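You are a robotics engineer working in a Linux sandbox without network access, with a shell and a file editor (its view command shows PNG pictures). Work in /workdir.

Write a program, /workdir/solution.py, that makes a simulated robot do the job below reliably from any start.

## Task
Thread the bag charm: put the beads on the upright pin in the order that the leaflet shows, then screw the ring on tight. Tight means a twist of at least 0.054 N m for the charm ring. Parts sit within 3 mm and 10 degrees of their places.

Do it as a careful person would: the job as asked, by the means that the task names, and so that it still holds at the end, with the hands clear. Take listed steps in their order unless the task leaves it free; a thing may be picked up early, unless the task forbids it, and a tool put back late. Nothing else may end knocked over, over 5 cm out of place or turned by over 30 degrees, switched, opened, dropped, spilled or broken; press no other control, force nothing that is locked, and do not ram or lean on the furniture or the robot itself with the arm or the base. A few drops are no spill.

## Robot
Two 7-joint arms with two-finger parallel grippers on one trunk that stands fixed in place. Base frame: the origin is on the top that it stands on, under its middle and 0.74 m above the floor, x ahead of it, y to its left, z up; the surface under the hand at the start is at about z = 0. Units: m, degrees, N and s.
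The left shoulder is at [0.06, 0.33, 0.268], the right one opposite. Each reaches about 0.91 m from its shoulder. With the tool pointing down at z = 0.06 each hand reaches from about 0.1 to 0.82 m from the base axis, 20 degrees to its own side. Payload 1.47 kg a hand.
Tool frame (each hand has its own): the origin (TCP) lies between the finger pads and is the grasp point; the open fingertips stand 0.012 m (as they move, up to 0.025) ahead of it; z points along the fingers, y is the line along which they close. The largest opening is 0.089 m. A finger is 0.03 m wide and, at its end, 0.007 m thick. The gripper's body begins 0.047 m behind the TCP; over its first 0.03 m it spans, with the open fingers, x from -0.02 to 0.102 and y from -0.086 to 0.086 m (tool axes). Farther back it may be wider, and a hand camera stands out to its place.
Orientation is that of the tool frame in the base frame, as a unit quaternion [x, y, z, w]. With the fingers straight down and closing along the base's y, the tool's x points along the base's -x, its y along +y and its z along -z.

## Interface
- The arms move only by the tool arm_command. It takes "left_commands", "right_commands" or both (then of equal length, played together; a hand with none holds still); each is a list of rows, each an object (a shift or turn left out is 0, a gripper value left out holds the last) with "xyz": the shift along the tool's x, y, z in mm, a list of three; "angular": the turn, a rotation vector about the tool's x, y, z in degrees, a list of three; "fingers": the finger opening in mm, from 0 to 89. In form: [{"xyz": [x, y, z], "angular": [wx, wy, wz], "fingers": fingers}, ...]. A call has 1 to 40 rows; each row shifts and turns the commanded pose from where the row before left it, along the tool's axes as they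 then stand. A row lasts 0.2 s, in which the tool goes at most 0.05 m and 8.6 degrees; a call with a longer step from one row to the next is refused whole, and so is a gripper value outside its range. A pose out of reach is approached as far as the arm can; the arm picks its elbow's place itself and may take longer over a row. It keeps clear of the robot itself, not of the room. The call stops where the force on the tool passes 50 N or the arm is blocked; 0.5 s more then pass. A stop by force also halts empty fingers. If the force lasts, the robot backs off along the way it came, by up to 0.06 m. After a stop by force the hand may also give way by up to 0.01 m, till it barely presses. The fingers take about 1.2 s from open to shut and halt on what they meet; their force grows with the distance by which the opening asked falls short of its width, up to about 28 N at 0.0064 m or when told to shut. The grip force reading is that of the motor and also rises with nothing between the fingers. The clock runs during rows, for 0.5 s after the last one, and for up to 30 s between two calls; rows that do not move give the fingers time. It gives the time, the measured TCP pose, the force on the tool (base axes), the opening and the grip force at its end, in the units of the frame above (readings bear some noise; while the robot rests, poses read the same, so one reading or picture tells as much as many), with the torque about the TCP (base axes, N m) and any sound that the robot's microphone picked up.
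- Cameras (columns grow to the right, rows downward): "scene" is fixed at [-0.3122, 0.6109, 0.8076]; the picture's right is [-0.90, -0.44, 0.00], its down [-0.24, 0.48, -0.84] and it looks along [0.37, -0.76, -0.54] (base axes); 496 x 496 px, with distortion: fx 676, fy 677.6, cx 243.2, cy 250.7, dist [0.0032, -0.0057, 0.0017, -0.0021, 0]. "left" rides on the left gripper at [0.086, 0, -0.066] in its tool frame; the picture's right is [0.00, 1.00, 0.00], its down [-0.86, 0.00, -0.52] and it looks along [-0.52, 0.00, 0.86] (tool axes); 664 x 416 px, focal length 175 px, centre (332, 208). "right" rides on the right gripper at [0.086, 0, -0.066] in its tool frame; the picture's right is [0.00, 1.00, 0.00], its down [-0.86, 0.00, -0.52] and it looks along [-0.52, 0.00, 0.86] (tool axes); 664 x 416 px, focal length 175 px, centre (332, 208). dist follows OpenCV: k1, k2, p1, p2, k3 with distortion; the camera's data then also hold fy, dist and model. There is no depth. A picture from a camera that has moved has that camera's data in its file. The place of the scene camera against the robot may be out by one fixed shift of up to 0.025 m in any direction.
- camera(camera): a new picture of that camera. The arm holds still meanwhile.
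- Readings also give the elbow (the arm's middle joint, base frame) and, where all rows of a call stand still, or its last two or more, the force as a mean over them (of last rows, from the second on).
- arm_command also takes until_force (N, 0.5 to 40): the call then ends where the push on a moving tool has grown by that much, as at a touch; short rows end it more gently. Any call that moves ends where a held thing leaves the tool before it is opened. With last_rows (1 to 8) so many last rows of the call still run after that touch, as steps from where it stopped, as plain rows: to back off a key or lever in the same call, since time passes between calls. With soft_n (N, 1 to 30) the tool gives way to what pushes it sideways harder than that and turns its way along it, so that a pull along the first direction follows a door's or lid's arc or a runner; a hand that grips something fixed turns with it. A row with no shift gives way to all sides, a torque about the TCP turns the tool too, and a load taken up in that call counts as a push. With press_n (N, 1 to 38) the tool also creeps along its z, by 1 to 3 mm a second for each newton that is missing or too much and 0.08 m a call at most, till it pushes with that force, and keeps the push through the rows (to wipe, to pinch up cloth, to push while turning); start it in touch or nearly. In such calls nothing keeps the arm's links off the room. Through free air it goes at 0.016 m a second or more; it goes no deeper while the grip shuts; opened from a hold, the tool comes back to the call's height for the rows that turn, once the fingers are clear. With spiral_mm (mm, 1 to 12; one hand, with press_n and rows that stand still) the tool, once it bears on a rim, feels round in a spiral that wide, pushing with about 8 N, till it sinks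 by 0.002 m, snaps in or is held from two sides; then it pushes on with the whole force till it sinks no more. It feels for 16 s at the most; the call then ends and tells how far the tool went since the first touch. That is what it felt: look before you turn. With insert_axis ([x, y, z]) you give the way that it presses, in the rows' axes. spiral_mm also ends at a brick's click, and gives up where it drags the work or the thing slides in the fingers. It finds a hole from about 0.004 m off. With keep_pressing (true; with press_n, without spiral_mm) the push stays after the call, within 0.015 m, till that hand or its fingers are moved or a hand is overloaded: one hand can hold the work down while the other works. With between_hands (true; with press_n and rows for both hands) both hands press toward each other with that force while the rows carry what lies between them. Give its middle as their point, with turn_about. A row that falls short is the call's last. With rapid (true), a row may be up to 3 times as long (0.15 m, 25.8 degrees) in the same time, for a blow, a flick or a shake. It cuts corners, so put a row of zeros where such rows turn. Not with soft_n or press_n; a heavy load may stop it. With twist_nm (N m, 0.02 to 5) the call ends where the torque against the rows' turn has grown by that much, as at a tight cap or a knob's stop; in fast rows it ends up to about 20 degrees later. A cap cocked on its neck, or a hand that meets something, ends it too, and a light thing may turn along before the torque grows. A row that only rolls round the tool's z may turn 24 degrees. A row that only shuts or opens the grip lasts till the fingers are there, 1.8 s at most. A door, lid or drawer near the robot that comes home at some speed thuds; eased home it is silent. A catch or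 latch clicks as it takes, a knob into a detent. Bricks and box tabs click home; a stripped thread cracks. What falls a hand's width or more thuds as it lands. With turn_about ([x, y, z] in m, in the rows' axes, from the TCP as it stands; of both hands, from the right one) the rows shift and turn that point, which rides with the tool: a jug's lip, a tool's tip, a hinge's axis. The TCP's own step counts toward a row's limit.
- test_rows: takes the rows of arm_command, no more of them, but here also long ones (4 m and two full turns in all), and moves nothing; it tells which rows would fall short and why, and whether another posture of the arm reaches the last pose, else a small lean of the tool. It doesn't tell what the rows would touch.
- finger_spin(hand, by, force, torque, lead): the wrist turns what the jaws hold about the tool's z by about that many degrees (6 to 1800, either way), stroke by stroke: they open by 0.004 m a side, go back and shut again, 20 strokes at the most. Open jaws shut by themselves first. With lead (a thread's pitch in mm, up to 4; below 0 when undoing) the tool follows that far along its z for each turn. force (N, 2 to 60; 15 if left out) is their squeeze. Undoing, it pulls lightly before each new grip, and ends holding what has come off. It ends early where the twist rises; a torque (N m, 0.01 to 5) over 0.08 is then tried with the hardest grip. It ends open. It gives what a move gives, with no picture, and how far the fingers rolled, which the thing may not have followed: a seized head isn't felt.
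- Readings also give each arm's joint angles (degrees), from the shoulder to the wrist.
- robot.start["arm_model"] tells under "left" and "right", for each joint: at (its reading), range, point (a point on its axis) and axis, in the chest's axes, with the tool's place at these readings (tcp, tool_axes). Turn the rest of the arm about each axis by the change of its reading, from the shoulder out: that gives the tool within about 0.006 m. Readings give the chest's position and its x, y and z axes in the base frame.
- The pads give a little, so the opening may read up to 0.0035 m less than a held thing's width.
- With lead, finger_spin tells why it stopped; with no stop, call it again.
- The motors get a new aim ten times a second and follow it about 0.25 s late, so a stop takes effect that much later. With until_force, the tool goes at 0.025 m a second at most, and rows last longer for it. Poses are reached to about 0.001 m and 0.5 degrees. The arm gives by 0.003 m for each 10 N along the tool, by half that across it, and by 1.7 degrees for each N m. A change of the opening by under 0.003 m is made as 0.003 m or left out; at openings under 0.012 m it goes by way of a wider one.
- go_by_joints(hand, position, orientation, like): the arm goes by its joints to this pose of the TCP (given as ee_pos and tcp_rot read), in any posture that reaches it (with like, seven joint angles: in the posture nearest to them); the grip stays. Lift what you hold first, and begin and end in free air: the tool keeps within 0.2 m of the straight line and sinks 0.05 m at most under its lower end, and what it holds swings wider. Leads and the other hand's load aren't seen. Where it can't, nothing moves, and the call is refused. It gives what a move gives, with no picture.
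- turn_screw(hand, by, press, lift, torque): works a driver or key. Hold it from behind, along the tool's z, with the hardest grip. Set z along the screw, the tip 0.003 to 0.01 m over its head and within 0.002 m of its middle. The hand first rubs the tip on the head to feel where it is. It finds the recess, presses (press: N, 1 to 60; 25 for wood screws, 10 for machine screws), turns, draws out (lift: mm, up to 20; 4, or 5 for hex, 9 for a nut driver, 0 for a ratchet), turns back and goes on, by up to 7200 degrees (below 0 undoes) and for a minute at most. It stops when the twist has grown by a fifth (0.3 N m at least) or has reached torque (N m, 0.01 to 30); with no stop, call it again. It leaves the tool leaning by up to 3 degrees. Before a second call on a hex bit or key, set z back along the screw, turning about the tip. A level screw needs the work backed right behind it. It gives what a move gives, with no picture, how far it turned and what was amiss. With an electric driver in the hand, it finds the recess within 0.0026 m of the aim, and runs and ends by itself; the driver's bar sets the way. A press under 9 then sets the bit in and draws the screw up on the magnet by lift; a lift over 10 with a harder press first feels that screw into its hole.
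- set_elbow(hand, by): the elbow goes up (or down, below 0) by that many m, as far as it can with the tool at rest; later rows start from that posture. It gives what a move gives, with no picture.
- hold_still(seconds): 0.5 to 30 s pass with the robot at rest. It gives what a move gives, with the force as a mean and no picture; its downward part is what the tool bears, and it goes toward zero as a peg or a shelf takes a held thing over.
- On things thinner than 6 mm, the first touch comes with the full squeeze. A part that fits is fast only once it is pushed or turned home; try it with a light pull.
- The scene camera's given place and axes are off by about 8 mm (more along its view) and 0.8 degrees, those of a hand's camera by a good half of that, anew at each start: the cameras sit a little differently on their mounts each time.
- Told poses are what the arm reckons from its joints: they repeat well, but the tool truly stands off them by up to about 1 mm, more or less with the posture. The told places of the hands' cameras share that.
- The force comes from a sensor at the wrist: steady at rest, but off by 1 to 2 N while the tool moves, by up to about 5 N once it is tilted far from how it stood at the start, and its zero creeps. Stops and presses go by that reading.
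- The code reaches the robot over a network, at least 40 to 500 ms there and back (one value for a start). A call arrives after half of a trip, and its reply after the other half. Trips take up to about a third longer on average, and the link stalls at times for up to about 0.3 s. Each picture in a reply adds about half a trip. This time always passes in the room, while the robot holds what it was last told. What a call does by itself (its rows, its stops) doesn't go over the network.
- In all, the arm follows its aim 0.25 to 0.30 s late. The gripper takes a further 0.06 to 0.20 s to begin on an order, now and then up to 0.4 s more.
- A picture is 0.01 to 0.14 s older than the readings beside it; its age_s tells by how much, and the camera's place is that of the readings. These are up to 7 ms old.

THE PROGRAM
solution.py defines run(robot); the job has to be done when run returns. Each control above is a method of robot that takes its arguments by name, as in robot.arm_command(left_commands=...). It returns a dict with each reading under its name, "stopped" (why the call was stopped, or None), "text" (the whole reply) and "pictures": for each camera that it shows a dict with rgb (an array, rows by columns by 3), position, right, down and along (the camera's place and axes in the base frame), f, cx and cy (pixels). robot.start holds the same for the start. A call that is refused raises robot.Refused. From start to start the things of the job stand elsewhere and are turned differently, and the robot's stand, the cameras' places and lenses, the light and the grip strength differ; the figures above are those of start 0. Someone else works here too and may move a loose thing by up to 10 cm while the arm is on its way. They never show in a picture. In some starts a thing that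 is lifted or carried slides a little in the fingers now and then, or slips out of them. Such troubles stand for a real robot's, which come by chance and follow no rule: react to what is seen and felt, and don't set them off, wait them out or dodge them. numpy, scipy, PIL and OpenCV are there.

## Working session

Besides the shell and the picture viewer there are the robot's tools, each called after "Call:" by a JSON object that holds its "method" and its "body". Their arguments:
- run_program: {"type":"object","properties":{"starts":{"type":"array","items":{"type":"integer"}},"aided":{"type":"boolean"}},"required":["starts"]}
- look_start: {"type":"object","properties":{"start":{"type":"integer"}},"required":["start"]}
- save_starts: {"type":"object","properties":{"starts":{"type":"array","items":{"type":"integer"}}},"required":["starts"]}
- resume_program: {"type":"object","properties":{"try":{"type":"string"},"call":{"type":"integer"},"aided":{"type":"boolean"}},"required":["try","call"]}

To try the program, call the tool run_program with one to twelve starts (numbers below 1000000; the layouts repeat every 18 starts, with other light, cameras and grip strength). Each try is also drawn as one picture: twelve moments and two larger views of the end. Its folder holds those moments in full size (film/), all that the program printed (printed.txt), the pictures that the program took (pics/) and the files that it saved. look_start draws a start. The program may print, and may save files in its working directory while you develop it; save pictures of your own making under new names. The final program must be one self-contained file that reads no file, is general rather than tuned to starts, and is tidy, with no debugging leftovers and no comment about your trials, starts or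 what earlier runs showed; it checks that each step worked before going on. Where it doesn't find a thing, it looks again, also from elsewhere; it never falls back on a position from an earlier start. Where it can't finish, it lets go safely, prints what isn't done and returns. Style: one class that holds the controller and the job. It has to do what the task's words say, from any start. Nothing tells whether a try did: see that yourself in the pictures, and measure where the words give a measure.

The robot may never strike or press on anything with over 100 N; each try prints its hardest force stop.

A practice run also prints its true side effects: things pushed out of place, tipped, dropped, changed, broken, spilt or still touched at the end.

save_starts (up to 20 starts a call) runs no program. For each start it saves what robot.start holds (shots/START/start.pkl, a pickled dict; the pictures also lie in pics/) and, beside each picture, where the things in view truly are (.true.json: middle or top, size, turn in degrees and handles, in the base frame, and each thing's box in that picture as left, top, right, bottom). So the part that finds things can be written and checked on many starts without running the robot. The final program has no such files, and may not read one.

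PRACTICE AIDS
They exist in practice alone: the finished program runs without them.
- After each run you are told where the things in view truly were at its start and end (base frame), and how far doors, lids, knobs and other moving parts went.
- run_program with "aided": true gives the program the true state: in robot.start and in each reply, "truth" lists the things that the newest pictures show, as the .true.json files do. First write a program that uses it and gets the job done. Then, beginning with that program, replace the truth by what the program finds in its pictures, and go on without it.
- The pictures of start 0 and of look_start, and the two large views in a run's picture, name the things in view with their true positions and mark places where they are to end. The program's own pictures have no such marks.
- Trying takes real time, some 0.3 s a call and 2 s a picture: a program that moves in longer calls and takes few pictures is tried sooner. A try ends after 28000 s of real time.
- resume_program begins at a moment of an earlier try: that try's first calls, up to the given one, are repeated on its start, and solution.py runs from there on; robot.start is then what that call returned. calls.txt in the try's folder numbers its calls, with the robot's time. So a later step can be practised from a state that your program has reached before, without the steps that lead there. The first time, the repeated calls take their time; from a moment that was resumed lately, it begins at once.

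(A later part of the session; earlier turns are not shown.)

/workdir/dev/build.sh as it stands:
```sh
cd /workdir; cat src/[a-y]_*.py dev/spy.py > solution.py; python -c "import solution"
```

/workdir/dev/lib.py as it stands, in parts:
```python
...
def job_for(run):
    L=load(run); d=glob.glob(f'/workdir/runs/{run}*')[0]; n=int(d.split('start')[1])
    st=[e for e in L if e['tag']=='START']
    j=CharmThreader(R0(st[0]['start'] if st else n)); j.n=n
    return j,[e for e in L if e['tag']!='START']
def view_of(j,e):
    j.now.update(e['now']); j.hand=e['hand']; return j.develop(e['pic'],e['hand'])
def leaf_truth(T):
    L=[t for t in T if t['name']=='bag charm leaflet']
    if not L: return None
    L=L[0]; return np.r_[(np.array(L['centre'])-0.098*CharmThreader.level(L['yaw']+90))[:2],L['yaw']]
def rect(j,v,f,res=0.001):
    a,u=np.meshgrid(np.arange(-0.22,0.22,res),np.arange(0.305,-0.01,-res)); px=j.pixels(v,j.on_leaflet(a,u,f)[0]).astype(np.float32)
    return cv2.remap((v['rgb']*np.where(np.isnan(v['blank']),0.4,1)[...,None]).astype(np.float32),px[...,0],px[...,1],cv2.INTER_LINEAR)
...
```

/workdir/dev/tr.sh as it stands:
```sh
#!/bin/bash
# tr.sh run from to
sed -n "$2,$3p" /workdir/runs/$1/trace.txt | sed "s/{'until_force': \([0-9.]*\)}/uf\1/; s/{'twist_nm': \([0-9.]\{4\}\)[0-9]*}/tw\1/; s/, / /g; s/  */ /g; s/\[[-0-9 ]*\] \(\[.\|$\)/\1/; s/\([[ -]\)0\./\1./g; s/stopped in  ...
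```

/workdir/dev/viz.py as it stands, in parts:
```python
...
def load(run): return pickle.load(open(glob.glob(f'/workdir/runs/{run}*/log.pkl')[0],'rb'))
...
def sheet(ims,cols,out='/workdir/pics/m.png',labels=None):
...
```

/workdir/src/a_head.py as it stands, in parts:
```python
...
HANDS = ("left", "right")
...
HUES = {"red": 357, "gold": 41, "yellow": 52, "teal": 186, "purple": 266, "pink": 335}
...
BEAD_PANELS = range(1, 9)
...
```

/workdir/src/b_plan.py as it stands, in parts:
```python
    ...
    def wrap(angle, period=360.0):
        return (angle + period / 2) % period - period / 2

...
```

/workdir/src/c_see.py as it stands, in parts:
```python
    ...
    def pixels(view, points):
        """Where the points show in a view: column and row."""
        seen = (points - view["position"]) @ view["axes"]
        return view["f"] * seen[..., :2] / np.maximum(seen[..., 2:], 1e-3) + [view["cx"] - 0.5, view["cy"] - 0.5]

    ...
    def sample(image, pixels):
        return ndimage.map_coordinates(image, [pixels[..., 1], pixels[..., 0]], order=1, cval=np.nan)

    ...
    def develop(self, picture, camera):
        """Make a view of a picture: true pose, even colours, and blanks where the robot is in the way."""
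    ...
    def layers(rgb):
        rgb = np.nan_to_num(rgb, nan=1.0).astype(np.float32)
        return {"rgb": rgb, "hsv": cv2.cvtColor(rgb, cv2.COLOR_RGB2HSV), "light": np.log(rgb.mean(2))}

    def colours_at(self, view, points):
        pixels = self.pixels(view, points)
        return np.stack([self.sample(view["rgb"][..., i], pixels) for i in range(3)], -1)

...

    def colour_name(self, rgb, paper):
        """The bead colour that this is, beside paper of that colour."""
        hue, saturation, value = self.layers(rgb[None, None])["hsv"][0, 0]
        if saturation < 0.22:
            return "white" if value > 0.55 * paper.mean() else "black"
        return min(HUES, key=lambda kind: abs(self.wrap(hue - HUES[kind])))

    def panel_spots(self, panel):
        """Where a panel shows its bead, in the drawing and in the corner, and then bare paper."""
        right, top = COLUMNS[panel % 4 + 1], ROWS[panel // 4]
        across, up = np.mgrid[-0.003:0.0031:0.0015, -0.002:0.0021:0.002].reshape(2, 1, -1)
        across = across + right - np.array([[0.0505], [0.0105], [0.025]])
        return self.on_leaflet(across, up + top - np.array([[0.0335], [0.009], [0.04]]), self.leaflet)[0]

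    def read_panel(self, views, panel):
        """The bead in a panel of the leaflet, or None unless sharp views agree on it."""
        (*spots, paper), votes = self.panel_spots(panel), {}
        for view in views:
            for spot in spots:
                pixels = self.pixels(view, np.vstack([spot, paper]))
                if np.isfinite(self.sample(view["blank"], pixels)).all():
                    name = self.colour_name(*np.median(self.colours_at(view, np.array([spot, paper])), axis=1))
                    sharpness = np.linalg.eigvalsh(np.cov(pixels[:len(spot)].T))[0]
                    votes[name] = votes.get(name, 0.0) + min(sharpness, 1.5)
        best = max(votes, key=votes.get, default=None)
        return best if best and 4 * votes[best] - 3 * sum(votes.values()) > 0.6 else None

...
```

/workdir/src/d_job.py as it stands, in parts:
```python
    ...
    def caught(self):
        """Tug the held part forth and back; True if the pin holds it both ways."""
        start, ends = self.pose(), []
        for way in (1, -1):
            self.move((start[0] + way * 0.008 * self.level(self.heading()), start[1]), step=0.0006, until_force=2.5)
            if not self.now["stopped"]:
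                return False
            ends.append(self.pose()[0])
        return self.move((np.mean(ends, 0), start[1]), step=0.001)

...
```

```bash
cd /workdir && sed -i 's/way \* 0.008 \* self.level(self.heading()), start\[1\]), step=0.0006/way * 0.013 * self.level(self.heading()), start[1]), step=0.0007/' src/d_job.py && cat > /tmp/a.py <<'E'
exec(open('/workdir/dev/lib.py').read())
j,L=job_for('018_start3')
first=[j.develop(j.robot.start['pictures'][c],c) for c in HANDS]
V=[view_of(j,e) for e in L]
print([e['tag'] for e in L]); print(L[-1]['station'],[e['leaflet'] for e in L], [leaf_truth(e['truth']) for e in L][-1])
j.station=L[-1]['station']; j.leaflet=L[-1]['leaflet']
print([j.read_panel(first+V,p) for p in BEAD_PANELS])
sheet([rect(j,v,j.leaflet,0.0014) for v in first+V],4)
E
python /tmp/a.py
```

```text
['look_at survey', 'look_at survey', 'look_at survey', 'look_at survey', 'look_at survey', 'look_at survey', 'look_at survey', 'run end']
[  0.178  -0.289 270.05 ] [None, array([  0.308,  -0.211, 288.868]), array([  0.308,  -0.211, 288.868]), array([  0.308,  -0.21 , 288.836]), array([  0.308,  -0.21 , 288.836]), array([  0.308,  -0.21 , 288.836]), array([  0.308,  -0.21 , 288.836]), array([  0.308,  -0.21 , 288.836])] [  0.308  -0.21  -71.   ]
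['gold', 'teal', 'white', 'pink', 'purple', 'white', 'red', None]
```

View /workdir/pics/m.png

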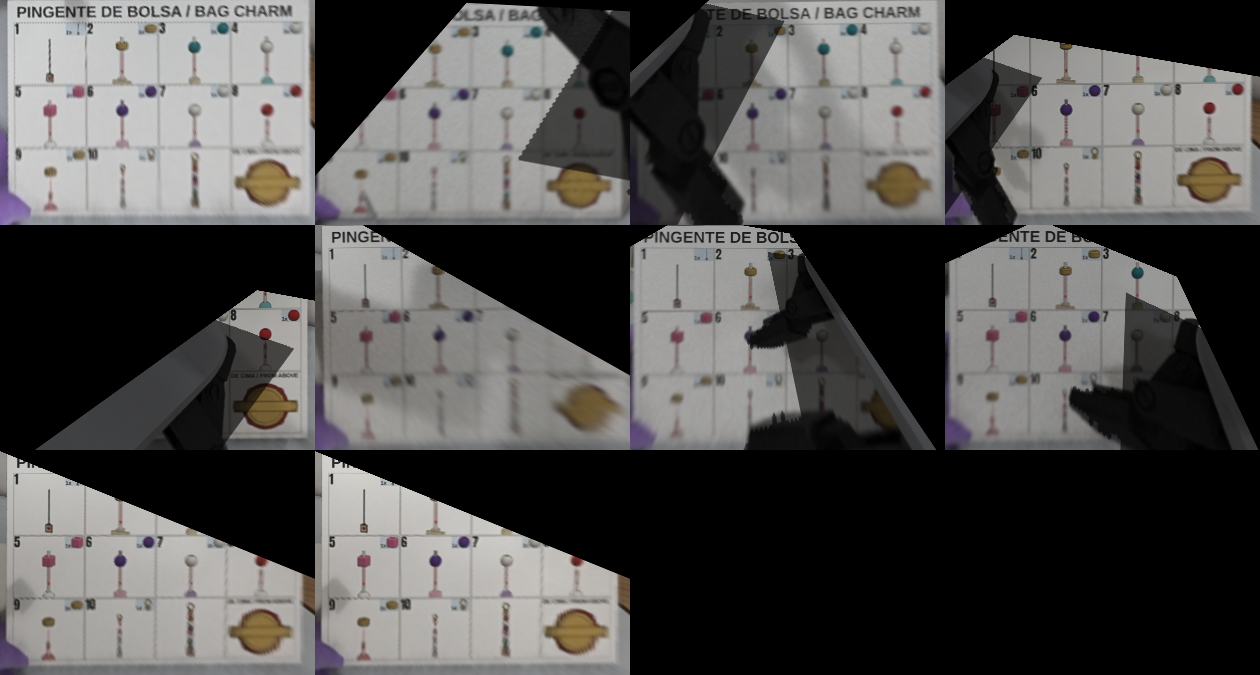

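```bash
cd /workdir && cat >> /tmp/a.py <<'E'
for panel in (8,1):
  *spots,paper=j.panel_spots(panel)
  for v in first+V:
    o=[]
    for spot in spots:
        px=j.pixels(v,np.vstack([spot,paper]))
        if np.isfinite(j.sample(v['blank'],px)).all():
            c=np.median(j.colours_at(v,np.array([spot,paper])),axis=1)
            o.append((j.colour_name(*c),np.round(j.layers(c[0][None,None])['hsv'][0,0],2).tolist(),round(float(np.linalg.eigvalsh(np.cov(px[:len(spot)].T))[0]),2)))
    print(panel,[(a,np.round(b,2),c) for a,b,c in o])
E
python /tmp/a.py | tail -20
```

```text
8 [('gold', array([ 39.47,   0.4 , 117.47]), 0.24), ('gold', array([ 42.9 ,   0.37, 124.35]), 0.27)]
8 [('white', array([ 43.45,   0.2 , 117.49]), 0.54), ('white', array([ 41.16,   0.21, 119.83]), 0.58)]
8 []
8 [('gold', array([40.12,  0.5 , 83.22]), 1.07)]
8 []
8 [('white', array([41.48,  0.17, 99.08]), 0.23), ('white', array([29.49,  0.14, 82.83]), 0.26)]
8 [('white', array([ 39.83,   0.21, 112.72]), 0.22), ('gold', array([ 37.06,   0.24, 108.16]), 0.35)]
8 [('gold', array([36.37,  0.37, 90.46]), 0.43), ('gold', array([39.18,  0.41, 94.01]), 0.64)]
8 [('gold', array([ 38.45,   0.48, 100.37]), 0.47), ('gold', array([ 39.24,   0.48, 109.68]), 0.54)]
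8 [('gold', array([ 38.12,   0.48, 106.76]), 0.47), ('gold', array([ 39.74,   0.48, 115.26]), 0.54)]
1 [('gold', array([ 40.03,   0.44, 119.72]), 0.7), ('gold', array([ 40.36,   0.44, 117.6 ]), 0.76)]
1 [('gold', array([ 43.21,   0.41, 107.69]), 0.98), ('gold', array([ 39.24,   0.4 , 114.95]), 1.06)]
1 []
1 [('gold', array([40.39,  0.54, 94.58]), 7.59)]
1 []
1 []
1 [('gold', array([39.49,  0.52, 98.99]), 8.01)]
1 [('gold', array([39.61,  0.52, 94.98]), 8.15), ('gold', array([39.87,  0.53, 96.17]), 13.02)]
1 []
1 []
```

```bash
cd /workdir && cat > /tmp/b.py <<'E'
exec(open('/workdir/dev/lib.py').read())
order=['gold','teal','white','pink','purple','white','red','gold']
S={}
for run in sys.argv[1:]:
    j,L=job_for(run)
    first=[j.develop(j.robot.start['pictures'][c],c) for c in HANDS]
    V=[view_of(j,e) for e in L if 'survey' in e['tag']]
    j.station=L[-1]['station']; j.leaflet=L[-1]['leaflet']
    for panel in BEAD_PANELS:
      *spots,paper=j.panel_spots(panel)
      for v in first+V:
        for spot in spots:
            px=j.pixels(v,np.vstack([spot,paper]))
            if np.isfinite(j.sample(v['blank'],px)).all():
                c=np.median(j.colours_at(v,np.array([spot,paper])),axis=1)
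                h=j.layers(c[0][None,None])['hsv'][0,0]; h2=j.layers((c[0]/c[1])[None,None])['hsv'][0,0]
                S.setdefault(order[panel-1],[]).append((h[0],h[1],h2[0],h2[1],h2[2],np.linalg.eigvalsh(np.cov(px[:len(spot)].T))[0]))
for k,a in S.items():
    a=np.array(a); a=a[a[:,-1]>0.1]; a[:,[0,2]]=(a[:,[0,2]]-20)%360+20
    print(k,len(a),*[np.percentile(a[:,i],[0,5,50,95,100]).round(2) for i in range(4)])
E
python /tmp/b.py 018_start0 018_start3 017_start0 017_start1 017_start3
```

```text
gold 83 [ 29.49  35.8   39.57  43.29 213.63] [0.04 0.19 0.43 0.53 0.55] [ 30.99  36.62  40.    43.51 218.69] [0.04 0.19 0.43 0.52 0.54]
teal 28 [182.54 182.97 184.83 186.81 187.71] [0.39 0.46 0.6  0.68 0.69] [183.47 183.88 185.98 187.09 187.36] [0.39 0.46 0.6  0.68 0.7 ]
white 63 [35.03 35.73 43.78 62.21 69.9 ] [0.01 0.03 0.06 0.1  0.11] [30.79 33.19 45.82 65.31 73.03] [0.02 0.02 0.05 0.07 0.07]
pink 42 [336.98 338.22 340.45 343.25 343.69] [0.39 0.4  0.47 0.5  0.51] [334.95 336.05 338.98 340.78 343.25] [0.38 0.4  0.46 0.49 0.5 ]
purple 51 [257.32 260.81 265.9  269.43 271.23] [0.2  0.32 0.5  0.57 0.58] [255.01 260.27 264.92 266.86 267.92] [0.21 0.33 0.51 0.57 0.58]
red 40 [356.15 357.35 358.25 360.05 360.38] [0.25 0.5  0.68 0.74 0.74] [355.64 356.95 357.63 359.93 360.14] [0.26 0.49 0.67 0.73 0.74]
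```

```bash
cd /workdir && python - <<'E'
import re
p='src/c_see.py'; s=open(p).read()
old=s[s.index('    def colour_name'):s.index('    def panel_spots')]
new='''    def colour_name(self, rgb, paper):
        """The bead colour that this is, beside paper of that colour; None if it is too washed out to tell."""
        hue, saturation, value = self.layers((rgb / paper)[None, None])["hsv"][0, 0]
        if saturation < (0.1 if value > 0.55 else 0.25):
            return "white" if value > 0.55 else "black"
        return min(HUES, key=lambda kind: abs(self.wrap(hue - HUES[kind]))) if saturation > 0.18 else None

'''
s=s.replace(old,new)
s=s.replace("votes[name] = votes.get(name, 0.0) + min(sharpness, 1.5)","votes[name] = votes.get(name, 0.0) + (min(sharpness, 1.5) if name else 0.0)")
open(p,'w').write(s)
E
sh dev/build.sh
```

```text
(no output)
```

Call:
{"method": "run_program", "body": {"starts": [3,11,14,13], "aided": true}}

```text
start 3: the program ran to its end; ended at 935 s after 480 calls; force stops 0; side effects: none; picture: runs/019_start3/film.png
truly, at the start (base frame, m): gold flat bead middle [0.214, -0.131, 0.01], turned -91.0 degrees; teal round bead middle [0.096, -0.41, 0.013], turned -90.0 degrees; white round bead middle [0.144, -0.142, 0.013], turned -86.0 degrees; pink square bead middle [0.217, -0.426, 0.013], turned -94.0 degrees; purple round bead middle [0.119, -0.199, 0.013], turned -75.0 degrees; white round bead middle [0.146, -0.39, 0.013], turned -98.0 degrees; red round bead middle [0.202, -0.166, 0.013], turned -89.0 degrees; gold flat bead middle [0.126, -0.424, 0.01], turned -94.0 degrees; charm ring middle [0.194, -0.381, 0.022], turned -73.0 degrees; pink gift box right front ear middle [0.047, -0.776, 0.002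], turned to -0.0 degrees (shut 90.0, open 0.0); pink gift box wall top middle [0.156, -0.743, 0.002], turned to -0.0 degrees (shut 90.0, open 0.0); pink gift box inner wall middle [0.156, -0.713, 0.002], turned to -0.0 degrees (shut 90.0, open 0.0); powder compact middle [0.086, -0.62, 0.009], turned -90.0 degrees; pink gift box front wall middle [0.156, -0.774, 0.002], turned to -0.0 degrees (shut 90.0, open 0.0); pink gift box right side middle [0.047, -0.868, 0.002], turned to -0.0 degrees (shut 90.0, open 0.0); pink gift box middle [0.156, -0.868, 0.002], turned -180.0 degrees
truly, at the end (base frame, m): gold flat bead middle [0.176, -0.29, 0.037], turned -119.0 degrees; teal round bead middle [0.176, -0.29, 0.048], turned -59.0 degrees; white round bead middle [0.176, -0.29, 0.062], turned -105.0 degrees; pink square bead middle [0.176, -0.29, 0.075], turned 1.0 degrees; purple round bead middle [0.176, -0.289, 0.089], turned -103.0 degrees; white round bead middle [0.176, -0.29, 0.103], turned -82.0 degrees; red round bead middle [0.176, -0.29, 0.117], turned -86.0 degrees; gold flat bead middle [0.176, -0.29, 0.128], turned -5.0 degrees; charm ring middle [0.176, -0.29, 0.15], turned -32.0 degrees; charm pin middle [0.176, -0.29, 0.073], turned -89.0 degrees; black round bead middle [0.156, -0.19, 0.013], turned -90.0 degrees; yellow square bead middle [0.156, -0.44, 0.013], turned -90.0 degrees; bag charm leaflet middle [0.401, -0.178, 0.133], turned -71.0 degrees; mascara carton middle [0.206, -0.62, 0.009], turned -87.0 degrees; powder compact middle [0.086, -0.62, 0.009], turned -90.0 degrees
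truly, parts that move: pink gift box right front ear turns from 90 (shut) to 0 (open) degrees: -0 at the start, -0 to -0 on the way, -0 at the end; pink gift box wall top turns from 90 (shut) to 0 (open) degrees: -0 at the start, -0 to -0 on the way, -0 at the end; pink gift box inner wall turns from 90 (shut) to 0 (open) degrees: -0 at the start, -0 to -0 on the way, -0 at the end; pink gift box front wall turns from 90 (shut) to 0 (open) degrees: -0 at the start, -0 to -0 on the way, -0 at the end; pink gift box right side turns from 90 (shut) to 0 (open) degrees: -0 at the start, -0 to -0 on the way, -0 at the end; pink gift box left front ear turns from 90 (shut) to 0 (open) degrees: -0 at the start, -0 to -0 on the way, -0 at the end
3 looks True 11 parts
gold l 1 ; teal r 1 ; white r 1 ; pink r 1 ; purple r 1 ; white r 1 ; red r 1 ; gold r 1 ; ring r 1 ; .screw(self.square_ring())
    ~~~~~~~~~~^^^^^^^^^^^^^^^^^^^^
  File "solution.py", line 1128, in screw
    raise RuntimeError("the ring does not get tight")
RuntimeError: the ring does not get tight

start 11: the program ran to its end; ended at 408 s after 175 calls; force stops 0; side effects: none; picture: runs/019_start11/film.png
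truly, at the start (base frame, m): gold flat bead middle [0.198, -0.157, 0.01], turned -74.0 degrees; teal round bead middle [0.113, -0.396, 0.013], turned -88.0 degrees; white round bead middle [0.14, -0.14, 0.013], turned -99.0 degrees; pink square bead middle [0.206, -0.44, 0.013], turned -90.0 degrees; purple round bead middle [0.104, -0.202, 0.013], turned -88.0 degrees; white round bead middle [0.153, -0.378, 0.013], turned -96.0 degrees; red round bead middle [0.188, -0.193, 0.013], turned -92.0 degrees; gold flat bead middle [0.114, -0.431, 0.01], turned -106.0 degrees; charm ring middle [0.206, -0.399, 0.022], turned -101.0 degrees; bag charm leaflet middle [0.383, -0.237, 0.133], turned -106.0 degrees; pink gift box right front ear middle [0.047, -0.776, 0.002], turned to -0.0 degrees (shut 90.0, open 0.0); powder compact middle [0.086, -0.62, 0.009], turned -90.0 degrees; pink gift box wall top middle [0.156, -0.743, 0.002], turned to -0.0 degrees (shut 90.0, open 0.0); pink gift box inner wall middle [0.156, -0.713, 0.002], turned to -0.0 degrees (shut 90.0, open 0.0); pink gift box front wall middle [0.156, -0.774, 0.002], turned to -0.0 degrees (shut 90.0, open 0.0); pink gift box right side middle [0.047, -0.868, 0.002], turned to -0.0 degrees (shut 90.0, open 0.0)
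truly, at the end (base frame, m): gold flat bead middle [0.198, -0.157, 0.01], turned -74.0 degrees; teal round bead middle [0.176, -0.29, 0.048], turned 63.0 degrees; white round bead middle [0.176, -0.291, 0.062], turned -80.0 degrees; pink square bead middle [0.206, -0.44, 0.013], turned -90.0 degrees; purple round bead middle [0.104, -0.202, 0.013], turned -88.0 degrees; white round bead middle [0.152, -0.377, 0.013], turned -97.0 degrees; red round bead middle [0.188, -0.193, 0.013], turned -92.0 degrees; gold flat bead middle [0.177, -0.29, 0.037], turned 71.0 degrees; charm ring middle [0.206, -0.399, 0.022], turned -101.0 degrees; mascara carton middle [0.206, -0.62, 0.009], turned -87.0 degrees; powder compact middle [0.086, -0.62, 0.009], turned -90.0 degrees; yellow square bead middle [0.156, -0.44, 0.013], turned -90.0 degrees; pink gift box inner wall middle [0.156, -0.713, 0.002], turned to -0.0 degrees (shut 90.0, open 0.0); pink gift box wall top middle [0.156, -0.743, 0.002], turned to -0.0 degrees (shut 90.0, open 0.0); pink gift box front wall middle [0.156, -0.774, 0.002], turned to -0.0 degrees (shut 90.0, open 0.0); pink gift box left front ear middle [0.265, -0.776, 0.002], turned to -0.0 degrees (shut 90.0, open 0.0)
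truly, parts that move: pink gift box right front ear turns from 90 (shut) to 0 (open) degrees: -0 at the start, -0 to -0 on the way, -0 at the end; pink gift box wall top turns from 90 (shut) to 0 (open) degrees: -0 at the start, -0 to -0 on the way, -0 at the end; pink gift box inner wall turns from 90 (shut) to 0 (open) degrees: -0 at the start, -0 to -0 on the way, -0 at the end; pink gift box front wall turns from 90 (shut) to 0 (open) degrees: -0 at the start, -0 to -0 on the way, -0 at the end; pink gift box right side turns from 90 (shut) to 0 (open) degrees: -0 at the start, -0 to -0 on the way, -0 at the end; pink gift box left front ear turns from 90 (shut) to 0 (open) degrees: -0 at the start, -0 to -0 on the way, -0 at the end
3 looks True 11 parts
[nopick gold  moved 0] gold r 1 ; teal r 1 ; white l 1 ; [nopick pink TRIED moved 0] [nopick pink TRIED moved 0] [nopick pink TRIED moved 0] [nopick pink TRIED moved 0] [nopick pink TRIED moved 0] [nopick pink TRIED moved 0] [nopick pink TRIED moved 0] [nopick pink TRIED moved 0] [nopick pink TRIED moved 0] [nopick pink TRIED moved 0] [nopick pink TRIED moved 0] [nopick pink TRIED moved 0] n(kind)
    ~~~~~~~~~~~^^^^^^
  File "solution.py", line 1143, in put_on
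    raise RuntimeError(f"the {kind} part could not be put on the pin")
RuntimeError: the pink part could not be put on the pin

start 14: the program ran to its end; ended at 1271 s after 580 calls; force stops 0; side effects: none; picture: runs/019_start14/film.png
truly, at the start (base frame, m): gold flat bead middle [0.2, -0.156, 0.01], turned -78.0 degrees; teal round bead middle [0.114, -0.395, 0.013], turned -99.0 degrees; white round bead middle [0.13, -0.154, 0.013], turned -123.0 degrees; pink square bead middle [0.205, -0.45, 0.013], turned -82.0 degrees; purple round bead middle [0.097, -0.188, 0.013], turned -91.0 degrees; white round bead middle [0.157, -0.39, 0.013], turned -86.0 degrees; red round bead middle [0.201, -0.197, 0.013], turned -78.0 degrees; charm ring middle [0.19, -0.384, 0.022], turned -100.0 degrees; bag charm leaflet middle [0.392, -0.224, 0.133], turned -81.0 degrees; pink gift box right front ear middle [0.047, -0.776, 0.002], turned to -0.0 degrees (shut 90.0, open 0.0); powder compact middle [0.086, -0.62, 0.009], turned -90.0 degrees; pink gift box wall top middle [0.156, -0.743, 0.002], turned to -0.0 degrees (shut 90.0, open 0.0); pink gift box inner wall middle [0.156, -0.713, 0.002], turned to -0.0 degrees (shut 90.0, open 0.0); pink gift box front wall middle [0.156, -0.774, 0.002], turned to -0.0 degrees (shut 90.0, open 0.0); pink gift box right side middle [0.047, -0.868, 0.002], turned to -0.0 degrees (shut 90.0, open 0.0); mascara carton middle [0.206, -0.62, 0.009], turned -87.0 degrees
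truly, at the end (base frame, m): teal round bead middle [0.176, -0.29, 0.048], turned -90.0 degrees; white round bead middle [0.176, -0.29, 0.062], turned -135.0 degrees; pink square bead middle [0.176, -0.289, 0.075], turned 87.0 degrees; purple round bead middle [0.176, -0.29, 0.089], turned -33.0 degrees; white round bead middle [0.176, -0.29, 0.103], turned -141.0 degrees; red round bead middle [0.176, -0.29, 0.117], turned -90.0 degrees; gold flat bead middle [0.176, -0.29, 0.128], turned -24.0 degrees; charm ring middle [0.176, -0.29, 0.15], turned -42.0 degrees; charm pin middle [0.176, -0.29, 0.073], turned -91.0 degrees; black round bead middle [0.156, -0.19, 0.013], turned -90.0 degrees; bag charm leaflet middle [0.392, -0.224, 0.133], turned -81.0 degrees; yellow square bead middle [0.156, -0.44, 0.013], turned -90.0 degrees; mascara carton middle [0.206, -0.62, 0.009], turned -87.0 degrees; powder compact middle [0.086, -0.62, 0.009], turned -90.0 degrees
truly, parts that move: pink gift box right front ear turns from 90 (shut) to 0 (open) degrees: -0 at the start, -0 to -0 on the way, -0 at the end; pink gift box wall top turns from 90 (shut) to 0 (open) degrees: -0 at the start, -0 to -0 on the way, -0 at the end; pink gift box inner wall turns from 90 (shut) to 0 (open) degrees: -0 at the start, -0 to -0 on the way, -0 at the end; pink gift box front wall turns from 90 (shut) to 0 (open) degrees: -0 at the start, -0 to -0 on the way, -0 at the end; pink gift box right side turns from 90 (shut) to 0 (open) degrees: -0 at the start, -0 to -0 on the way, -0 at the end; pink gift box left front ear turns from 90 (shut) to 0 (open) degrees: -0 at the start, -0 to -0 on the way, -0 at the end
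3 looks True 11 parts
gold l 1 ; teal r 0 FAIL w15.2; teal r 0 FAIL w15.2; teal r 0 FAIL w15.2; [nopick teal  moved 9] teal r 1 ; white r 1 ; [nopick pink  moved 1] pink r 1 ; purple l 1 ; [nopick white  moved 0] [search white 2] [nopick white  moved 0] [search white 2] [nopick white  moved 0] [search white 2] [nopick white  moved 0] [search white 2] [nopick white  moved 0] [search white 2] [nopick white  moved 0] [search white 4] [nopick white  moved 0] [search white 2] [nopick white  moved 0] [search white 2] white l 1 ; red l 1 ; gold r 1 ; ring r 1 ; DONE 1270.3

start 13: the program ran to its end; ended at 1052 s after 486 calls; force stops 0; side effects: none; picture: runs/019_start13/film.png
truly, at the start (base frame, m): gold flat bead middle [0.382, 0.221, 0.01], turned 45.0 degrees; teal round bead middle [0.62, 0.342, 0.013], turned 50.0 degrees; white round bead middle [0.424, 0.22, 0.013], turned 38.0 degrees; pink square bead middle [0.578, 0.461, 0.013], turned 45.0 degrees; purple round bead middle [0.465, 0.205, 0.013], turned 37.0 degrees; white round bead middle [0.584, 0.376, 0.013], turned 51.0 degrees; red round bead middle [0.396, 0.266, 0.013], turned 46.0 degrees; gold flat bead middle [0.651, 0.377, 0.01], turned 27.0 degrees; charm ring middle [0.567, 0.421, 0.022], turned 51.0 degrees; bag charm leaflet middle [0.292, 0.514, 0.133], turned 38.0 degrees; charm pin middle [0.504, 0.33, 0.073], turned 45.0 degrees; nail buffer block middle [0.338, -0.083, 0.045], turned 45.0 degrees; pink polish bottle middle [0.288, -0.132, 0.035], turned 45.0 degrees; black round bead middle [0.448, 0.245, 0.013], turned 45.0 degrees; yellow square bead middle [0.624, 0.422, 0.013], turned 45.0 degrees
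truly, at the end (base frame, m): gold flat bead middle [0.505, 0.33, 0.037], turned 50.0 degrees; teal round bead middle [0.505, 0.33, 0.048], turned 65.0 degrees; white round bead middle [0.505, 0.33, 0.062], turned 52.0 degrees; pink square bead middle [0.505, 0.33, 0.075], turned 45.0 degrees; purple round bead middle [0.505, 0.33, 0.089], turned 105.0 degrees; white round bead middle [0.504, 0.33, 0.103], turned 51.0 degrees; red round bead middle [0.504, 0.33, 0.117], turned 45.0 degrees; gold flat bead middle [0.504, 0.33, 0.128], turned 40.0 degrees; charm ring middle [0.504, 0.33, 0.15], turned 84.0 degrees; charm pin middle [0.504, 0.33, 0.073], turned 44.0 degrees; black round bead middle [0.448, 0.245, 0.013], turned 45.0 degrees; yellow square bead middle [0.624, 0.422, 0.013], turned 45.0 degrees; bag charm leaflet middle [0.292, 0.514, 0.133], turned 38.0 degrees; nail buffer block middle [0.338, -0.083, 0.045], turned 45.0 degrees; mascara carton middle [0.716, 0.585, 0.009], turned 48.0 degrees; pink polish bottle middle [0.288, -0.132, 0.035], turned 45.0 degrees
truly, parts that move: pink gift box inner wall turns from 90 (shut) to 0 (open) degrees: -0 at the start, -0 to -0 on the way, -0 at the end; pink gift box wall top turns from 90 (shut) to 0 (open) degrees: -0 at the start, -0 to -0 on the way, -0 at the end
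3 looks True 12 parts
gold l 1 ; teal l 1 ; white l 1 ; pink l 1 ; [nopick purple  moved 0] purple l 1 ; [search white 1] white l 1 ; red l 1 ; gold l 1 ; [slid -4.4] ring l 3 ; DONE 1051.7
```

```bash
cd /workdir && n=$(grep -n "SIGHT" runs/019_start3/trace.txt | tail -1 | cut -d: -f1); dev/tr.sh 019_start3 $((n+8)) $((n+32)) 170; echo ...; N=$(wc -l < runs/019_start3/trace.txt); dev/tr.sh 019_start3 $((n+60)) $((n+95)) 200
```

```text
 arm r n15 uf3 t517 [.1815 -.2948 .1654] F [-.2 .0 .8] Tz -.03 w .014 ["TOUCH@11
 arm r n19 uf2.5 t521 [.1748 -.2891 .1656] F [1.5 -.1 .2] Tz -.01 w .014 ["TOUCH@14
 arm r n32 uf2.5 t526 [.1848 -.2985 .1658] F [-1.4 .8 1.2] Tz -.01 w .014 ["TOUCH@22
 arm r n7 t528 [.1803 -.2936 .1655] F [.0 -.2 -.1] Tz -.01 w .014 
 arm r n1 26.0 t528 [.1803 -.2936 .1654] F [-.1 .1 .1] Tz -.01 w .026 
 arm r n5 t530 [.18 -.2935 .178] F [.1 .1 .2] Tz .0 w .026 
 arm r n1 0 t532 [.18 -.2935 .1779] F [.0 .1 .2] Tz -.01 w .0036 
 arm r n1 26.0 t533 [.18 -.2935 .1778] F [.0 .0 .3] Tz -.01 w .026 
 arm r n3 t534 [.1804 -.2935 .2277] F [-.3 .2 .1] Tz .0 w .026 
 plans left [(1.43 [51 29 33 86 -10 62 144] 2)]
 plans right [(1.68 [29 -61 5 160 -5 97 -29] 2)]
 plans right [(0.23 [58 -18 -52 107 -4 85 -93] 2)]
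 go_ r n0 t537 [.478 -.3199 .3552] F [-.2 .1 .4] Tz -.01 w .026 
 go_ l n0 t539 [.3586 -.0706 .3169] F [.1 .6 -.5] Tz -.02 w .0255 
 go_ l n0 t541 [.2881 -.1887 .2711] F [.3 .5 -.1] Tz -.03 w .0255 
 go_ l n0 t543 [.1791 -.287 .2245] F [.4 .6 -.4] Tz -.01 w .0255 
GO left {'heading': 60.0 'lean': -10.0 'sweep': 90.0 'cost': .4} 7.3s
 arm l n1 34.0 t544 [.1791 -.2869 .2243] F [.4 .6 -.3] Tz -.02 w .0336 
 arm l n2 t545 [.1797 -.2869 .224] F [-.1 .4 -.2] Tz .0 w .0336 
 arm l n10 uf5 t547 [.1791 -.2871 .1737] F [.1 .4 -.4] Tz .01 w .0336 
 arm l n1 t548 [.1789 -.2868 .1749] F [-.3 .2 -.4] Tz .01 w .0336 
 arm l n1 0 t549 [.1789 -.2867 .1748] F [-.2 .3 -.3] Tz .0 w .0216 
 arm l n33 tw0.04 t557 [.18 -.2904 .1746] F [-.4 -.1 -.2] Tz -.02 w .0216 ['stopped in row 31 (left hand): the torque grew by the amount asked
 arm l n1 34.0 t558 [.1801 -.2904 .1746] F [-.3 .3 -.3] Tz -.01 w .0336 
 arm l n1 t559 [.1801 -.2904 .1746] F [-.4 .3 -.2] Tz -.01 w .0336 
...
 arm l n17 t660 [.1782 -.2864 .1742] F [-.1 .5 -.6] Tz -.01 w .0339 
 arm l n1 0 t661 [.1794 -.2864 .174] F [-.2 .2 -.4] Tz -.01 w .0216 
 arm l n36 tw0.04 t673 [.1797 -.2897 .174] F [-.1 .4 -.5] Tz -.01 w .0216 ['stopped in row 35 (left hand): the torque grew by the amount asked
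 arm l n1 34.0 t674 [.1798 -.2897 .1739] F [.0 .6 -.6] Tz -.01 w .0336 
 arm l n17 t678 [.179 -.2865 .1745] F [.0 .4 .0] Tz -.01 w .0336 
 arm l n1 0 t680 [.179 -.2864 .1741] F [.2 .1 -.4] Tz -.02 w .0036 
 arm l n38 tw0.04 t693 [.1801 -.2899 .1742] F [-.1 .0 -.7] Tz .0 w .0036 
 arm l n1 34.0 t694 [.1801 -.29 .1741] F [-.2 .5 -.5] Tz -.01 w .0339 
 arm l n17 t698 [.1792 -.2861 .1742] F [.1 .6 -.4] Tz .0 w .0339 
 arm l n1 0 t699 [.1793 -.2861 .1742] F [.0 .8 -.2] Tz .0 w .0216 
 arm l n37 tw0.04 t710 [.1791 -.2902 .1741] F [-1.1 .5 -.6] Tz .0 w .0216 
 arm l n1 34.0 t711 [.1792 -.2902 .1741] F [-.6 .6 -.6] Tz .0 w .0336 
 arm l n17 t715 [.1798 -.2866 .1749] F [.0 .5 -.5] Tz -.01 w .0336 
 arm l n1 0 t717 [.1789 -.2863 .1747] F [-.1 .5 -.6] Tz .0 w .0036 
 arm l n37 tw0.04 t725 [.1802 -.2902 .1747] F [-.3 -.6 -.4] Tz .0 w .0036 
 arm l n1 34.0 t726 [.1802 -.29 .1747] F [.1 .5 -.5] Tz .0 w .0339 
 arm l n17 t730 [.1796 -.2864 .1737] F [-.3 .7 -.5] Tz .0 w .0339 
 arm l n1 0 t732 [.1796 -.2863 .1736] F [-.4 .7 -.4] Tz .0 w .0216 
 arm l n36 tw0.04 t743 [.18 -.2902 .1743] F [.0 .5 -.2] Tz .01 w .0216 
 arm l n1 34.0 t744 [.18 -.2902 .1744] F [.0 .5 -.2] Tz -.01 w .0336 
 arm l n17 t748 [.1793 -.2864 .1745] F [-.5 .6 -.2] Tz .0 w .0336 
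 arm l n1 0 t750 [.1792 -.2864 .1744] F [-.5 .7 -.3] Tz .0 w .0036 
 arm l n37 tw0.04 t751 [.1797 -.2867 .1744] F [.1 .5 -.4] Tz -.01 w .0036 ['stopped in row 3 (left hand): the torque grew by the amount asked
 arm l n1 34.0 t752 [.1798 -.2867 .1743] F [.1 .3 -.3] Tz .0 w .0339 
 arm l n1 t753 [.179 -.2866 .1742] F [.0 .4 -.4] Tz .01 w .0339 
 arm l n1 0 t755 [.1788 -.2866 .1742] F [.3 .3 -.2] Tz -.01 w .0036 
 arm l n34 tw0.04 t766 [.1808 -.2906 .174] F [-.4 -.1 -.4] Tz .0 w .0036 
 arm l n1 34.0 t767 [.1808 -.2904 .1739] F [-.6 .8 -.6] Tz .0 w .0339 
 arm l n17 t771 [.1783 -.2859 .1745] F [.2 .7 -.2] Tz -.01 w .0339 
 arm l n1 0 t773 [.1788 -.286 .1744] F [.4 .9 -.1] Tz .0 w .0216 
 arm l n36 tw0.04 t781 [.1801 -.29 .1748] F [.0 -.3 -.4] Tz .0 w .0216 
 arm l n1 34.0 t782 [.18 -.29 .1747] F [-.2 .4 -.4] Tz .0 w .0336 
 arm l n17 t787 [.1787 -.2866 .174] F [.0 .3 .1] Tz -.01 w .0336 
 arm l n1 0 t788 [.179 -.2866 .1738] F [.0 .7 -.2] Tz -.01 w .0036 
 arm l n37 tw0.04 t789 [.1787 -.2865 .1738] F [-.1 .4 .0] Tz -.01 w .0036 ['stopped in row 3 (left hand): the torque grew by the amount asked
 arm l n1 34.0 t791 [.1787 -.2864 .1738] F [.0 .4 -.1] Tz -.02 w .0339 
```

```bash
cd /workdir && n=$(grep -n "== pink" runs/019_start11/trace.txt | head -1 | cut -d: -f1); dev/tr.sh 019_start11 $n $((n+42)) 260
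```

```text
== pink
 CHOSE [ .2065 -.4396 .006 ] 85 {'pink': 20.2}
 plans left []
 plans right []
GO left None .4s
 plans left [(2.31 [54 30 21 107 67 15 -97] 3)]
 plans right [(1.65 [-81 -18 -29 156 19 77 -151] 3)]
 plans left [(0.1 [38 -12 -2 110 10 81 -85] 2)]
 go_ l n0 t306 [.3763 .0517 .3546] F [.0 -.1 -.2] Tz .0 w .026 
 go_ r n0 t308 [.2756 -.6284 .3186] F [-.3 -.2 -.1] Tz .01 w .0255 
 go_ r n0 t310 [.1871 -.612 .2951] F [-.4 .0 -.3] Tz .0 w .0255 
 go_ r n0 t312 [.126 -.5756 .2023] F [-.3 -.1 .1] Tz -.01 w .0255 
 go_ r n0 t314 [.0951 -.5177 .1276] F [.3 -.3 .5] Tz .06 w .0255 
GO right {'cost': 1.213} 8.2s
 LOOK 13 look_at pink
 parts yel red? rin pur? whi pin bla?
 T pink square bead [.206 -.44 .013] -90.0 0
== pink
 CHOSE [ .2065 -.4396 .006 ] 85 {'pink': 27.5}
 plans left []
 plans right []
GO right None .3s
 plans left [(2.44 [60 30 12 105 68 23 -99] 2)]
 plans right [(2.2 [-74 3 -9 136 18 84 -164] 2)]
 go_ r n0 t318 [.1639 -.5692 .1278] F [-.2 .3 -.3] Tz -.02 w .0255 
GO right {'cost': 1.992} 2.2s
 LOOK 14 look_at pink
 parts yel red? rin pur? whi pin bla?
 T pink square bead [.206 -.44 .013] -90.0 0
== pink
 CHOSE [ .2065 -.4396 .006 ] 85 {'pink': 34.9}
 plans left []
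 plans right []
GO right None .3s
 plans left [(2.44 [59 29 15 107 70 18 -99] 2)]
 plans right [(2.89 [-105 -34 -25 168 16 78 -145] 2)]
 plans right [(0.22 [10 -15 -32 116 26 107 -129] 3)]
 go_ r n0 t324 [.3117 -.4958 .4175] F [-.6 .8 -.6] Tz -.05 w .0255 
 go_ r n0 t326 [.3625 -.3355 .3559] F [-.8 1.1 -.9] Tz -.02 w .0255 
 go_ l n0 t328 [.242 -.308 .1278] F [.4 .2 .3] Tz -.03 w .026 
GO left {'cost': 2.134} 8.6s
 LOOK 15 look_at pink
 parts yel red? rin pur? whi pin bla?
```

```bash
cd /workdir && N=$(wc -l < runs/019_start3/trace.txt); dev/tr.sh 019_start3 $((N-42)) $N 200 | sed 's/ (left hand).*//'; python - <<'E'
exec(open('/workdir/dev/lib.py').read())
L=load('019_start11')
sheet([L[1]['pic']['rgb'],L[14]['pic']['rgb']],2)
E
```

```text
 arm l n1 34.0 t882 [.1798 -.2869 .1741] F [-.3 .2 -.2] Tz -.01 w .0336 
 arm l n1 t883 [.1798 -.2869 .1741] F [-.3 .2 -.2] Tz -.01 w .0336 
 arm l n1 0 t884 [.1798 -.2869 .174] F [-.2 .4 -.3] Tz .0 w .0216 
 arm l n31 tw0.04 t885 [.1793 -.2869 .1741] F [.0 .7 -.3] Tz -.01 w .0216 ['stopped in row 3
 arm l n1 34.0 t886 [.1793 -.2868 .1741] F [-.1 .7 -.4] Tz -.01 w .0336 
 arm l n1 t887 [.1794 -.2868 .1741] F [.0 .8 -.3] Tz -.01 w .0336 
 arm l n1 0 t888 [.1795 -.2868 .174] F [.0 .5 -.4] Tz -.01 w .0216 
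 arm l n31 tw0.04 t889 [.1794 -.2874 .1742] F [-.3 -.2 -.2] Tz -.06 w .0213 ['stopped in row 3
 arm l n1 34.0 t891 [.1796 -.2874 .1741] F [-.5 .1 -.1] Tz -.01 w .0336 
 arm l n1 t891 [.1797 -.2873 .1741] F [-.2 .3 -.2] Tz -.02 w .0336 
 arm l n1 0 t893 [.1797 -.2874 .1741] F [-.2 .4 -.1] Tz -.01 w .0213 
 arm l n30 tw0.04 t894 [.1792 -.2874 .1741] F [-.5 .6 -.2] Tz .0 w .0213 ['stopped in row 3
 arm l n1 34.0 t895 [.1793 -.2874 .1741] F [-.4 .6 -.3] Tz .0 w .0344 
 arm l n1 t896 [.1793 -.2874 .1741] F [-.4 .7 -.2] Tz .0 w .0344 
 arm l n1 0 t897 [.18 -.2876 .1741] F [-.4 .5 -.1] Tz .0 w .0213 
 arm l n29 tw0.04 t898 [.1792 -.2872 .1742] F [-.7 .9 .7] Tz -.05 w .0213 ['stopped in row 3
 arm l n1 34.0 t899 [.1792 -.2872 .1741] F [-.5 .8 .2] Tz .0 w .0339 
 arm l n1 t900 [.1803 -.2871 .1744] F [-.5 .7 .0] Tz .01 w .0339 
 arm l n1 0 t901 [.1802 -.2871 .1744] F [-.4 .7 .1] Tz .01 w .0213 
 arm l n28 tw0.04 t907 [.1799 -.2903 .1745] F [-.3 .1 -.2] Tz -.02 w .0036 ['stopped in row 25
 arm l n1 34.0 t908 [.1801 -.2903 .1746] F [-.2 .3 -.3] Tz -.01 w .0339 
 arm l n1 t909 [.18 -.2902 .1745] F [-.3 .4 -.3] Tz .0 w .0339 
 arm l n1 0 t911 [.18 -.2903 .1744] F [-.1 .3 -.3] Tz .0 w .0036 
 arm l n5 tw0.04 t912 [.1816 -.2908 .1742] F [-1.5 .8 .3] Tz -.06 w .0036 ['stopped in row 3
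 arm l n1 34.0 t913 [.1818 -.2908 .1742] F [-.6 .3 -.2] Tz -.02 w .0339 
 arm l n1 t914 [.1805 -.2908 .1743] F [-.3 .7 -.3] Tz .0 w .0339 
 arm l n1 0 t916 [.1805 -.2908 .1742] F [-.6 .6 -.3] Tz -.01 w .0036 
 arm l n4 tw0.04 t917 [.1799 -.2905 .1743] F [-.2 .0 -.4] Tz -.03 w .0036 ['stopped in row 4
 arm l n1 34.0 t918 [.18 -.2905 .1742] F [-.4 .6 -.4] Tz .0 w .0339 
 arm l n17 t922 [.1796 -.2865 .1743] F [.1 .5 -.2] Tz -.01 w .0339 
 arm l n1 0 t923 [.1794 -.2866 .1743] F [.1 .7 -.1] Tz .0 w .0216 
 arm l n39 tw0.04 t924 [.1782 -.2867 .1744] F [-.2 .4 .0] Tz -.05 w .0216 ['stopped in row 3
 arm l n1 34.0 t926 [.1782 -.2866 .1743] F [-.2 .6 -.1] Tz .0 w .0336 
 arm l n1 t926 [.179 -.2868 .1744] F [-.3 .5 -.3] Tz .0 w .0336 
 arm l n1 0 t928 [.179 -.2867 .1744] F [-.3 .5 -.4] Tz -.01 w .0216 
 arm l n38 tw0.04 t929 [.1785 -.2871 .1745] F [-.5 .7 -.3] Tz .0 w .0216 ['stopped in row 3
 arm l n1 34.0 t930 [.1786 -.2871 .1744] F [-.2 .6 -.4] Tz .0 w .0336 
 arm l n1 t931 [.1786 -.2871 .1744] F [-.2 .7 -.3] Tz .0 w .0336 
 arm l n1 0 t932 [.1788 -.286 .1742] F [-.1 .7 -.1] Tz -.01 w .0216 
 arm l n37 tw0.04 t933 [.1786 -.2876 .1745] F [-.1 .4 -.1] Tz -.08 w .0216 ['stopped in row 3
 arm l n1 34.0 t934 [.1787 -.2875 .1744] F [-.1 .6 -.1] Tz .0 w .0336 
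 LOOK 30 run end
 T charm ring [.176 -.29 .15] -32.0 0
```

View /workdir/pics/m.png

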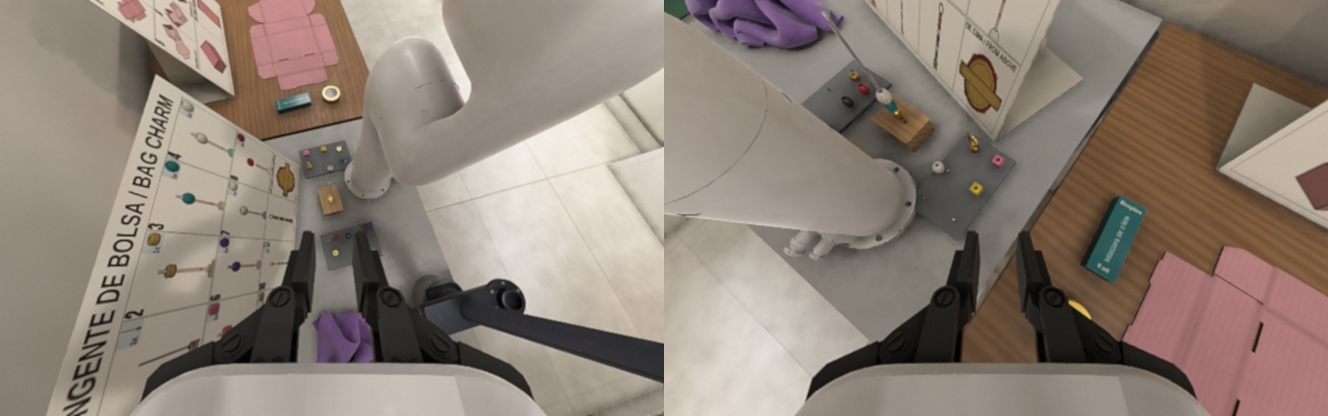

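```bash
cd /workdir && for s in 3 14 13; do echo "-- $s"; dev/tr.sh 019_start$s 1 2000 200 | grep " tw" | sed "s/ (.* hand).*//; s/\['stopped in row/@/; s/\[[-.0-9 ]*\] F \[[-.0-9 ]*\]//; s/ arm //; s/ tw0.04//; s/ t[0-9][0-9]* //" | tr '\n' '|'; echo; done; grep -n "GO.*sweep" runs/019_start*/trace.txt
```

```text
-- 3
l n33 Tz -.02 w .0216 @ 31|l n4 Tz .0 w .0216 |l n36 Tz .01 w .0036 |l n36 Tz -.01 w .0216 @ 36|l n38 Tz -.01 w .0036 @ 7|l n33 Tz -.02 w .0036 |l n37 Tz -.02 w .0216 |l n36 Tz -.01 w .0036 |l n36 Tz -.01 w .0216 @ 35|l n38 Tz .0 w .0036 |l n37 Tz .0 w .0216 |l n37 Tz .0 w .0036 |l n36 Tz .01 w .0216 |l n37 Tz -.01 w .0036 @ 3|l n34 Tz .0 w .0036 |l n36 Tz .0 w .0216 |l n37 Tz -.01 w .0036 @ 3|l n35 Tz .0 w .0036 |l n36 Tz .0 w .0216 @ 3|l n36 Tz -.01 w .0216 |l n36 Tz -.01 w .0036 @ 36|l n39 Tz -.06 w .0216 @ 3|l n38 Tz -.02 w .0216 @ 3|l n37 Tz -.09 w .0216 @ 3|l n36 Tz -.02 w .0216 @ 3|l n35 Tz .0 w .0216 @ 3|l n35 Tz .0 w .0216 @ 3|l n34 Tz .0 w .0216 @ 3|l n33 Tz .01 w .0216 @ 3|l n32 Tz -.02 w .0216 @ 3|l n31 Tz -.01 w .0216 @ 3|l n31 Tz -.06 w .0213 @ 3|l n30 Tz .0 w .0213 @ 3|l n29 Tz -.05 w .0213 @ 3|l n28 Tz -.02 w .0036 @ 25|l n5 Tz -.06 w .0036 @ 3|l n4 Tz -.03 w .0036 @ 4|l n39 Tz -.05 w .0216 @ 3|l n38 Tz .0 w .0216 @ 3|l n37 Tz -.08 w .0216 @ 3|
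-- 14
l n32 Tz .01 w .0216 ['head pan tilt: [-43.3 64.1]']|l n36 Tz .02 w .0036 ['head pan tilt: [-43.3 64.1]']|l n37 Tz .0 w .0216 ['head pan tilt: [-43.3 64.1]']|l n36 Tz .02 w .0036 ['head pan tilt: [-43.3 64.1]']|l n37 Tz .0 w .0216 ['head pan tilt: [-43.3 64.1]']|l n36 Tz .0 w .0036 ['head pan tilt: [-43.3 64.1]']|l n36 Tz .0 w .0216 ['head pan tilt: [-43.3 64.1]']|l n36 Tz -.01 w .0036 ['head pan tilt: [-43.3 64.1]']|l n37 Tz -.02 w .0216 ['head pan tilt: [-43.3 64.1]']|l n37 Tz .0 w .0036 ['head pan tilt: [-43.3 64.1]']|l n36 Tz .0 w .0216 ['head pan tilt: [-43.3 64.1]']|l n37 Tz .0 w .0036 ['head pan tilt: [-43.3 64.1]' 'stopped in row 6|l n31 Tz .0 w .0036 ['head pan tilt: [-43.3 64.1]' 'stopped in row 7|l n26 Tz .0 w .0036 ['head pan tilt: [-43.3 64.1]']|l n37 Tz .0 w .0216 ['head pan tilt: [-43.3 64.1]']|l n36 Tz .0 w .0036 ['head pan tilt: [-43.3 64.1]' 'stopped in row 3|l n34 Tz .01 w .0036 ['head pan tilt: [-43.3 64.1]']|r n38 tw0.11 Tz .01 w .0036 ['head pan tilt: [-43.3 64.1]']|l n24 Tz .0 w .0216 ['head pan tilt: [-43.3 64.1]']|l n37 Tz .02 w .0036 ['head pan tilt: [-43.3 64.1]' 'stopped in row 36|r n38 tw0.11 Tz .19 w .0036 ['head pan tilt: [-43.3 64.1]' 'stopped in row 25|
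-- 13
l n26 Tz .01 w .0036 |l n37 Tz .01 w .0217 |l n36 Tz .02 w .0036 |l n38 tw0.11 Tz .01 w .0036 |l n37 Tz .0 w .0036 |l n36 Tz .01 w .0217 |l n36 Tz -.01 w .0036 @ 3|l n35 Tz .0 w .0036 |l n36 Tz .01 w .0217 |l n37 Tz -.01 w .0036 @ 3|l n36 Tz .0 w .0036 |l n37 Tz .0 w .0217 |l n36 Tz .0 w .0036 |l n37 Tz .01 w .0217 |l n37 Tz .01 w .0036 |l n37 Tz .01 w .0217 |l n37 Tz -.01 w .0036 @ 9|l n30 Tz .02 w .0036 |l n36 Tz .02 w .0217 |l n37 Tz .0 w .0036 @ 5|l n33 Tz .0 w .0036 @ 29|l n6 Tz .0 w .0036 @ 3|l n5 Tz .01 w .0036 @ 3|l n40 Tz -.06 w .0217 @ 2|l n39 Tz -.07 w .0217 @ 2|l n39 Tz -.08 w .0217 @ 2|l n38 Tz -.04 w .0217 @ 2|l n38 Tz -.07 w .0217 @ 2|l n37 Tz .0 w .0217 @ 2|l n37 Tz -.02 w .0217 @ 2|l n36 Tz .0 w .0217 @ 2|l n36 Tz .05 w .0217 @ 2|l n38 tw0.11 Tz .14 w .0036 @ 9|
runs/019_start13/trace.txt:478:GO left {'heading': 300.0, 'lean': 0.0, 'sweep': 90.0, 'cost': 0.0} 5.9s
runs/019_start13/trace.txt:500:GO left {'heading': 390.269, 'lean': 0.0, 'sweep': 30.0, 'cost': 0.0} 5.4s
runs/019_start13/trace.txt:512:GO left {'heading': 0.0, 'lean': 0.0, 'sweep': 90.0, 'cost': 0.0} 4.4s
runs/019_start13/trace.txt:633:GO left {'heading': 267.708, 'lean': 0.0, 'sweep': 30.0, 'cost': 0.0} 3.8s
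runs/019_start14/trace.txt:751:GO left {'heading': 60.0, 'lean': -10.0, 'sweep': 90.0, 'cost': 0.4} 6.6s
runs/019_start14/trace.txt:830:GO right {'heading': -30.099, 'lean': -26.0, 'sweep': 30.0, 'cost': 1.04} 6.1s
runs/019_start14/trace.txt:845:GO left {'heading': 60.0, 'lean': -10.0, 'sweep': 90.0, 'cost': 0.4} 5.6s
runs/019_start14/trace.txt:863:GO right {'heading': -25.59, 'lean': -26.0, 'sweep': 30.0, 'cost': 1.04} 4.8s
runs/019_start3/trace.txt:453:GO left {'heading': 60.0, 'lean': -10.0, 'sweep': 90.0, 'cost': 0.4} 7.3s
```

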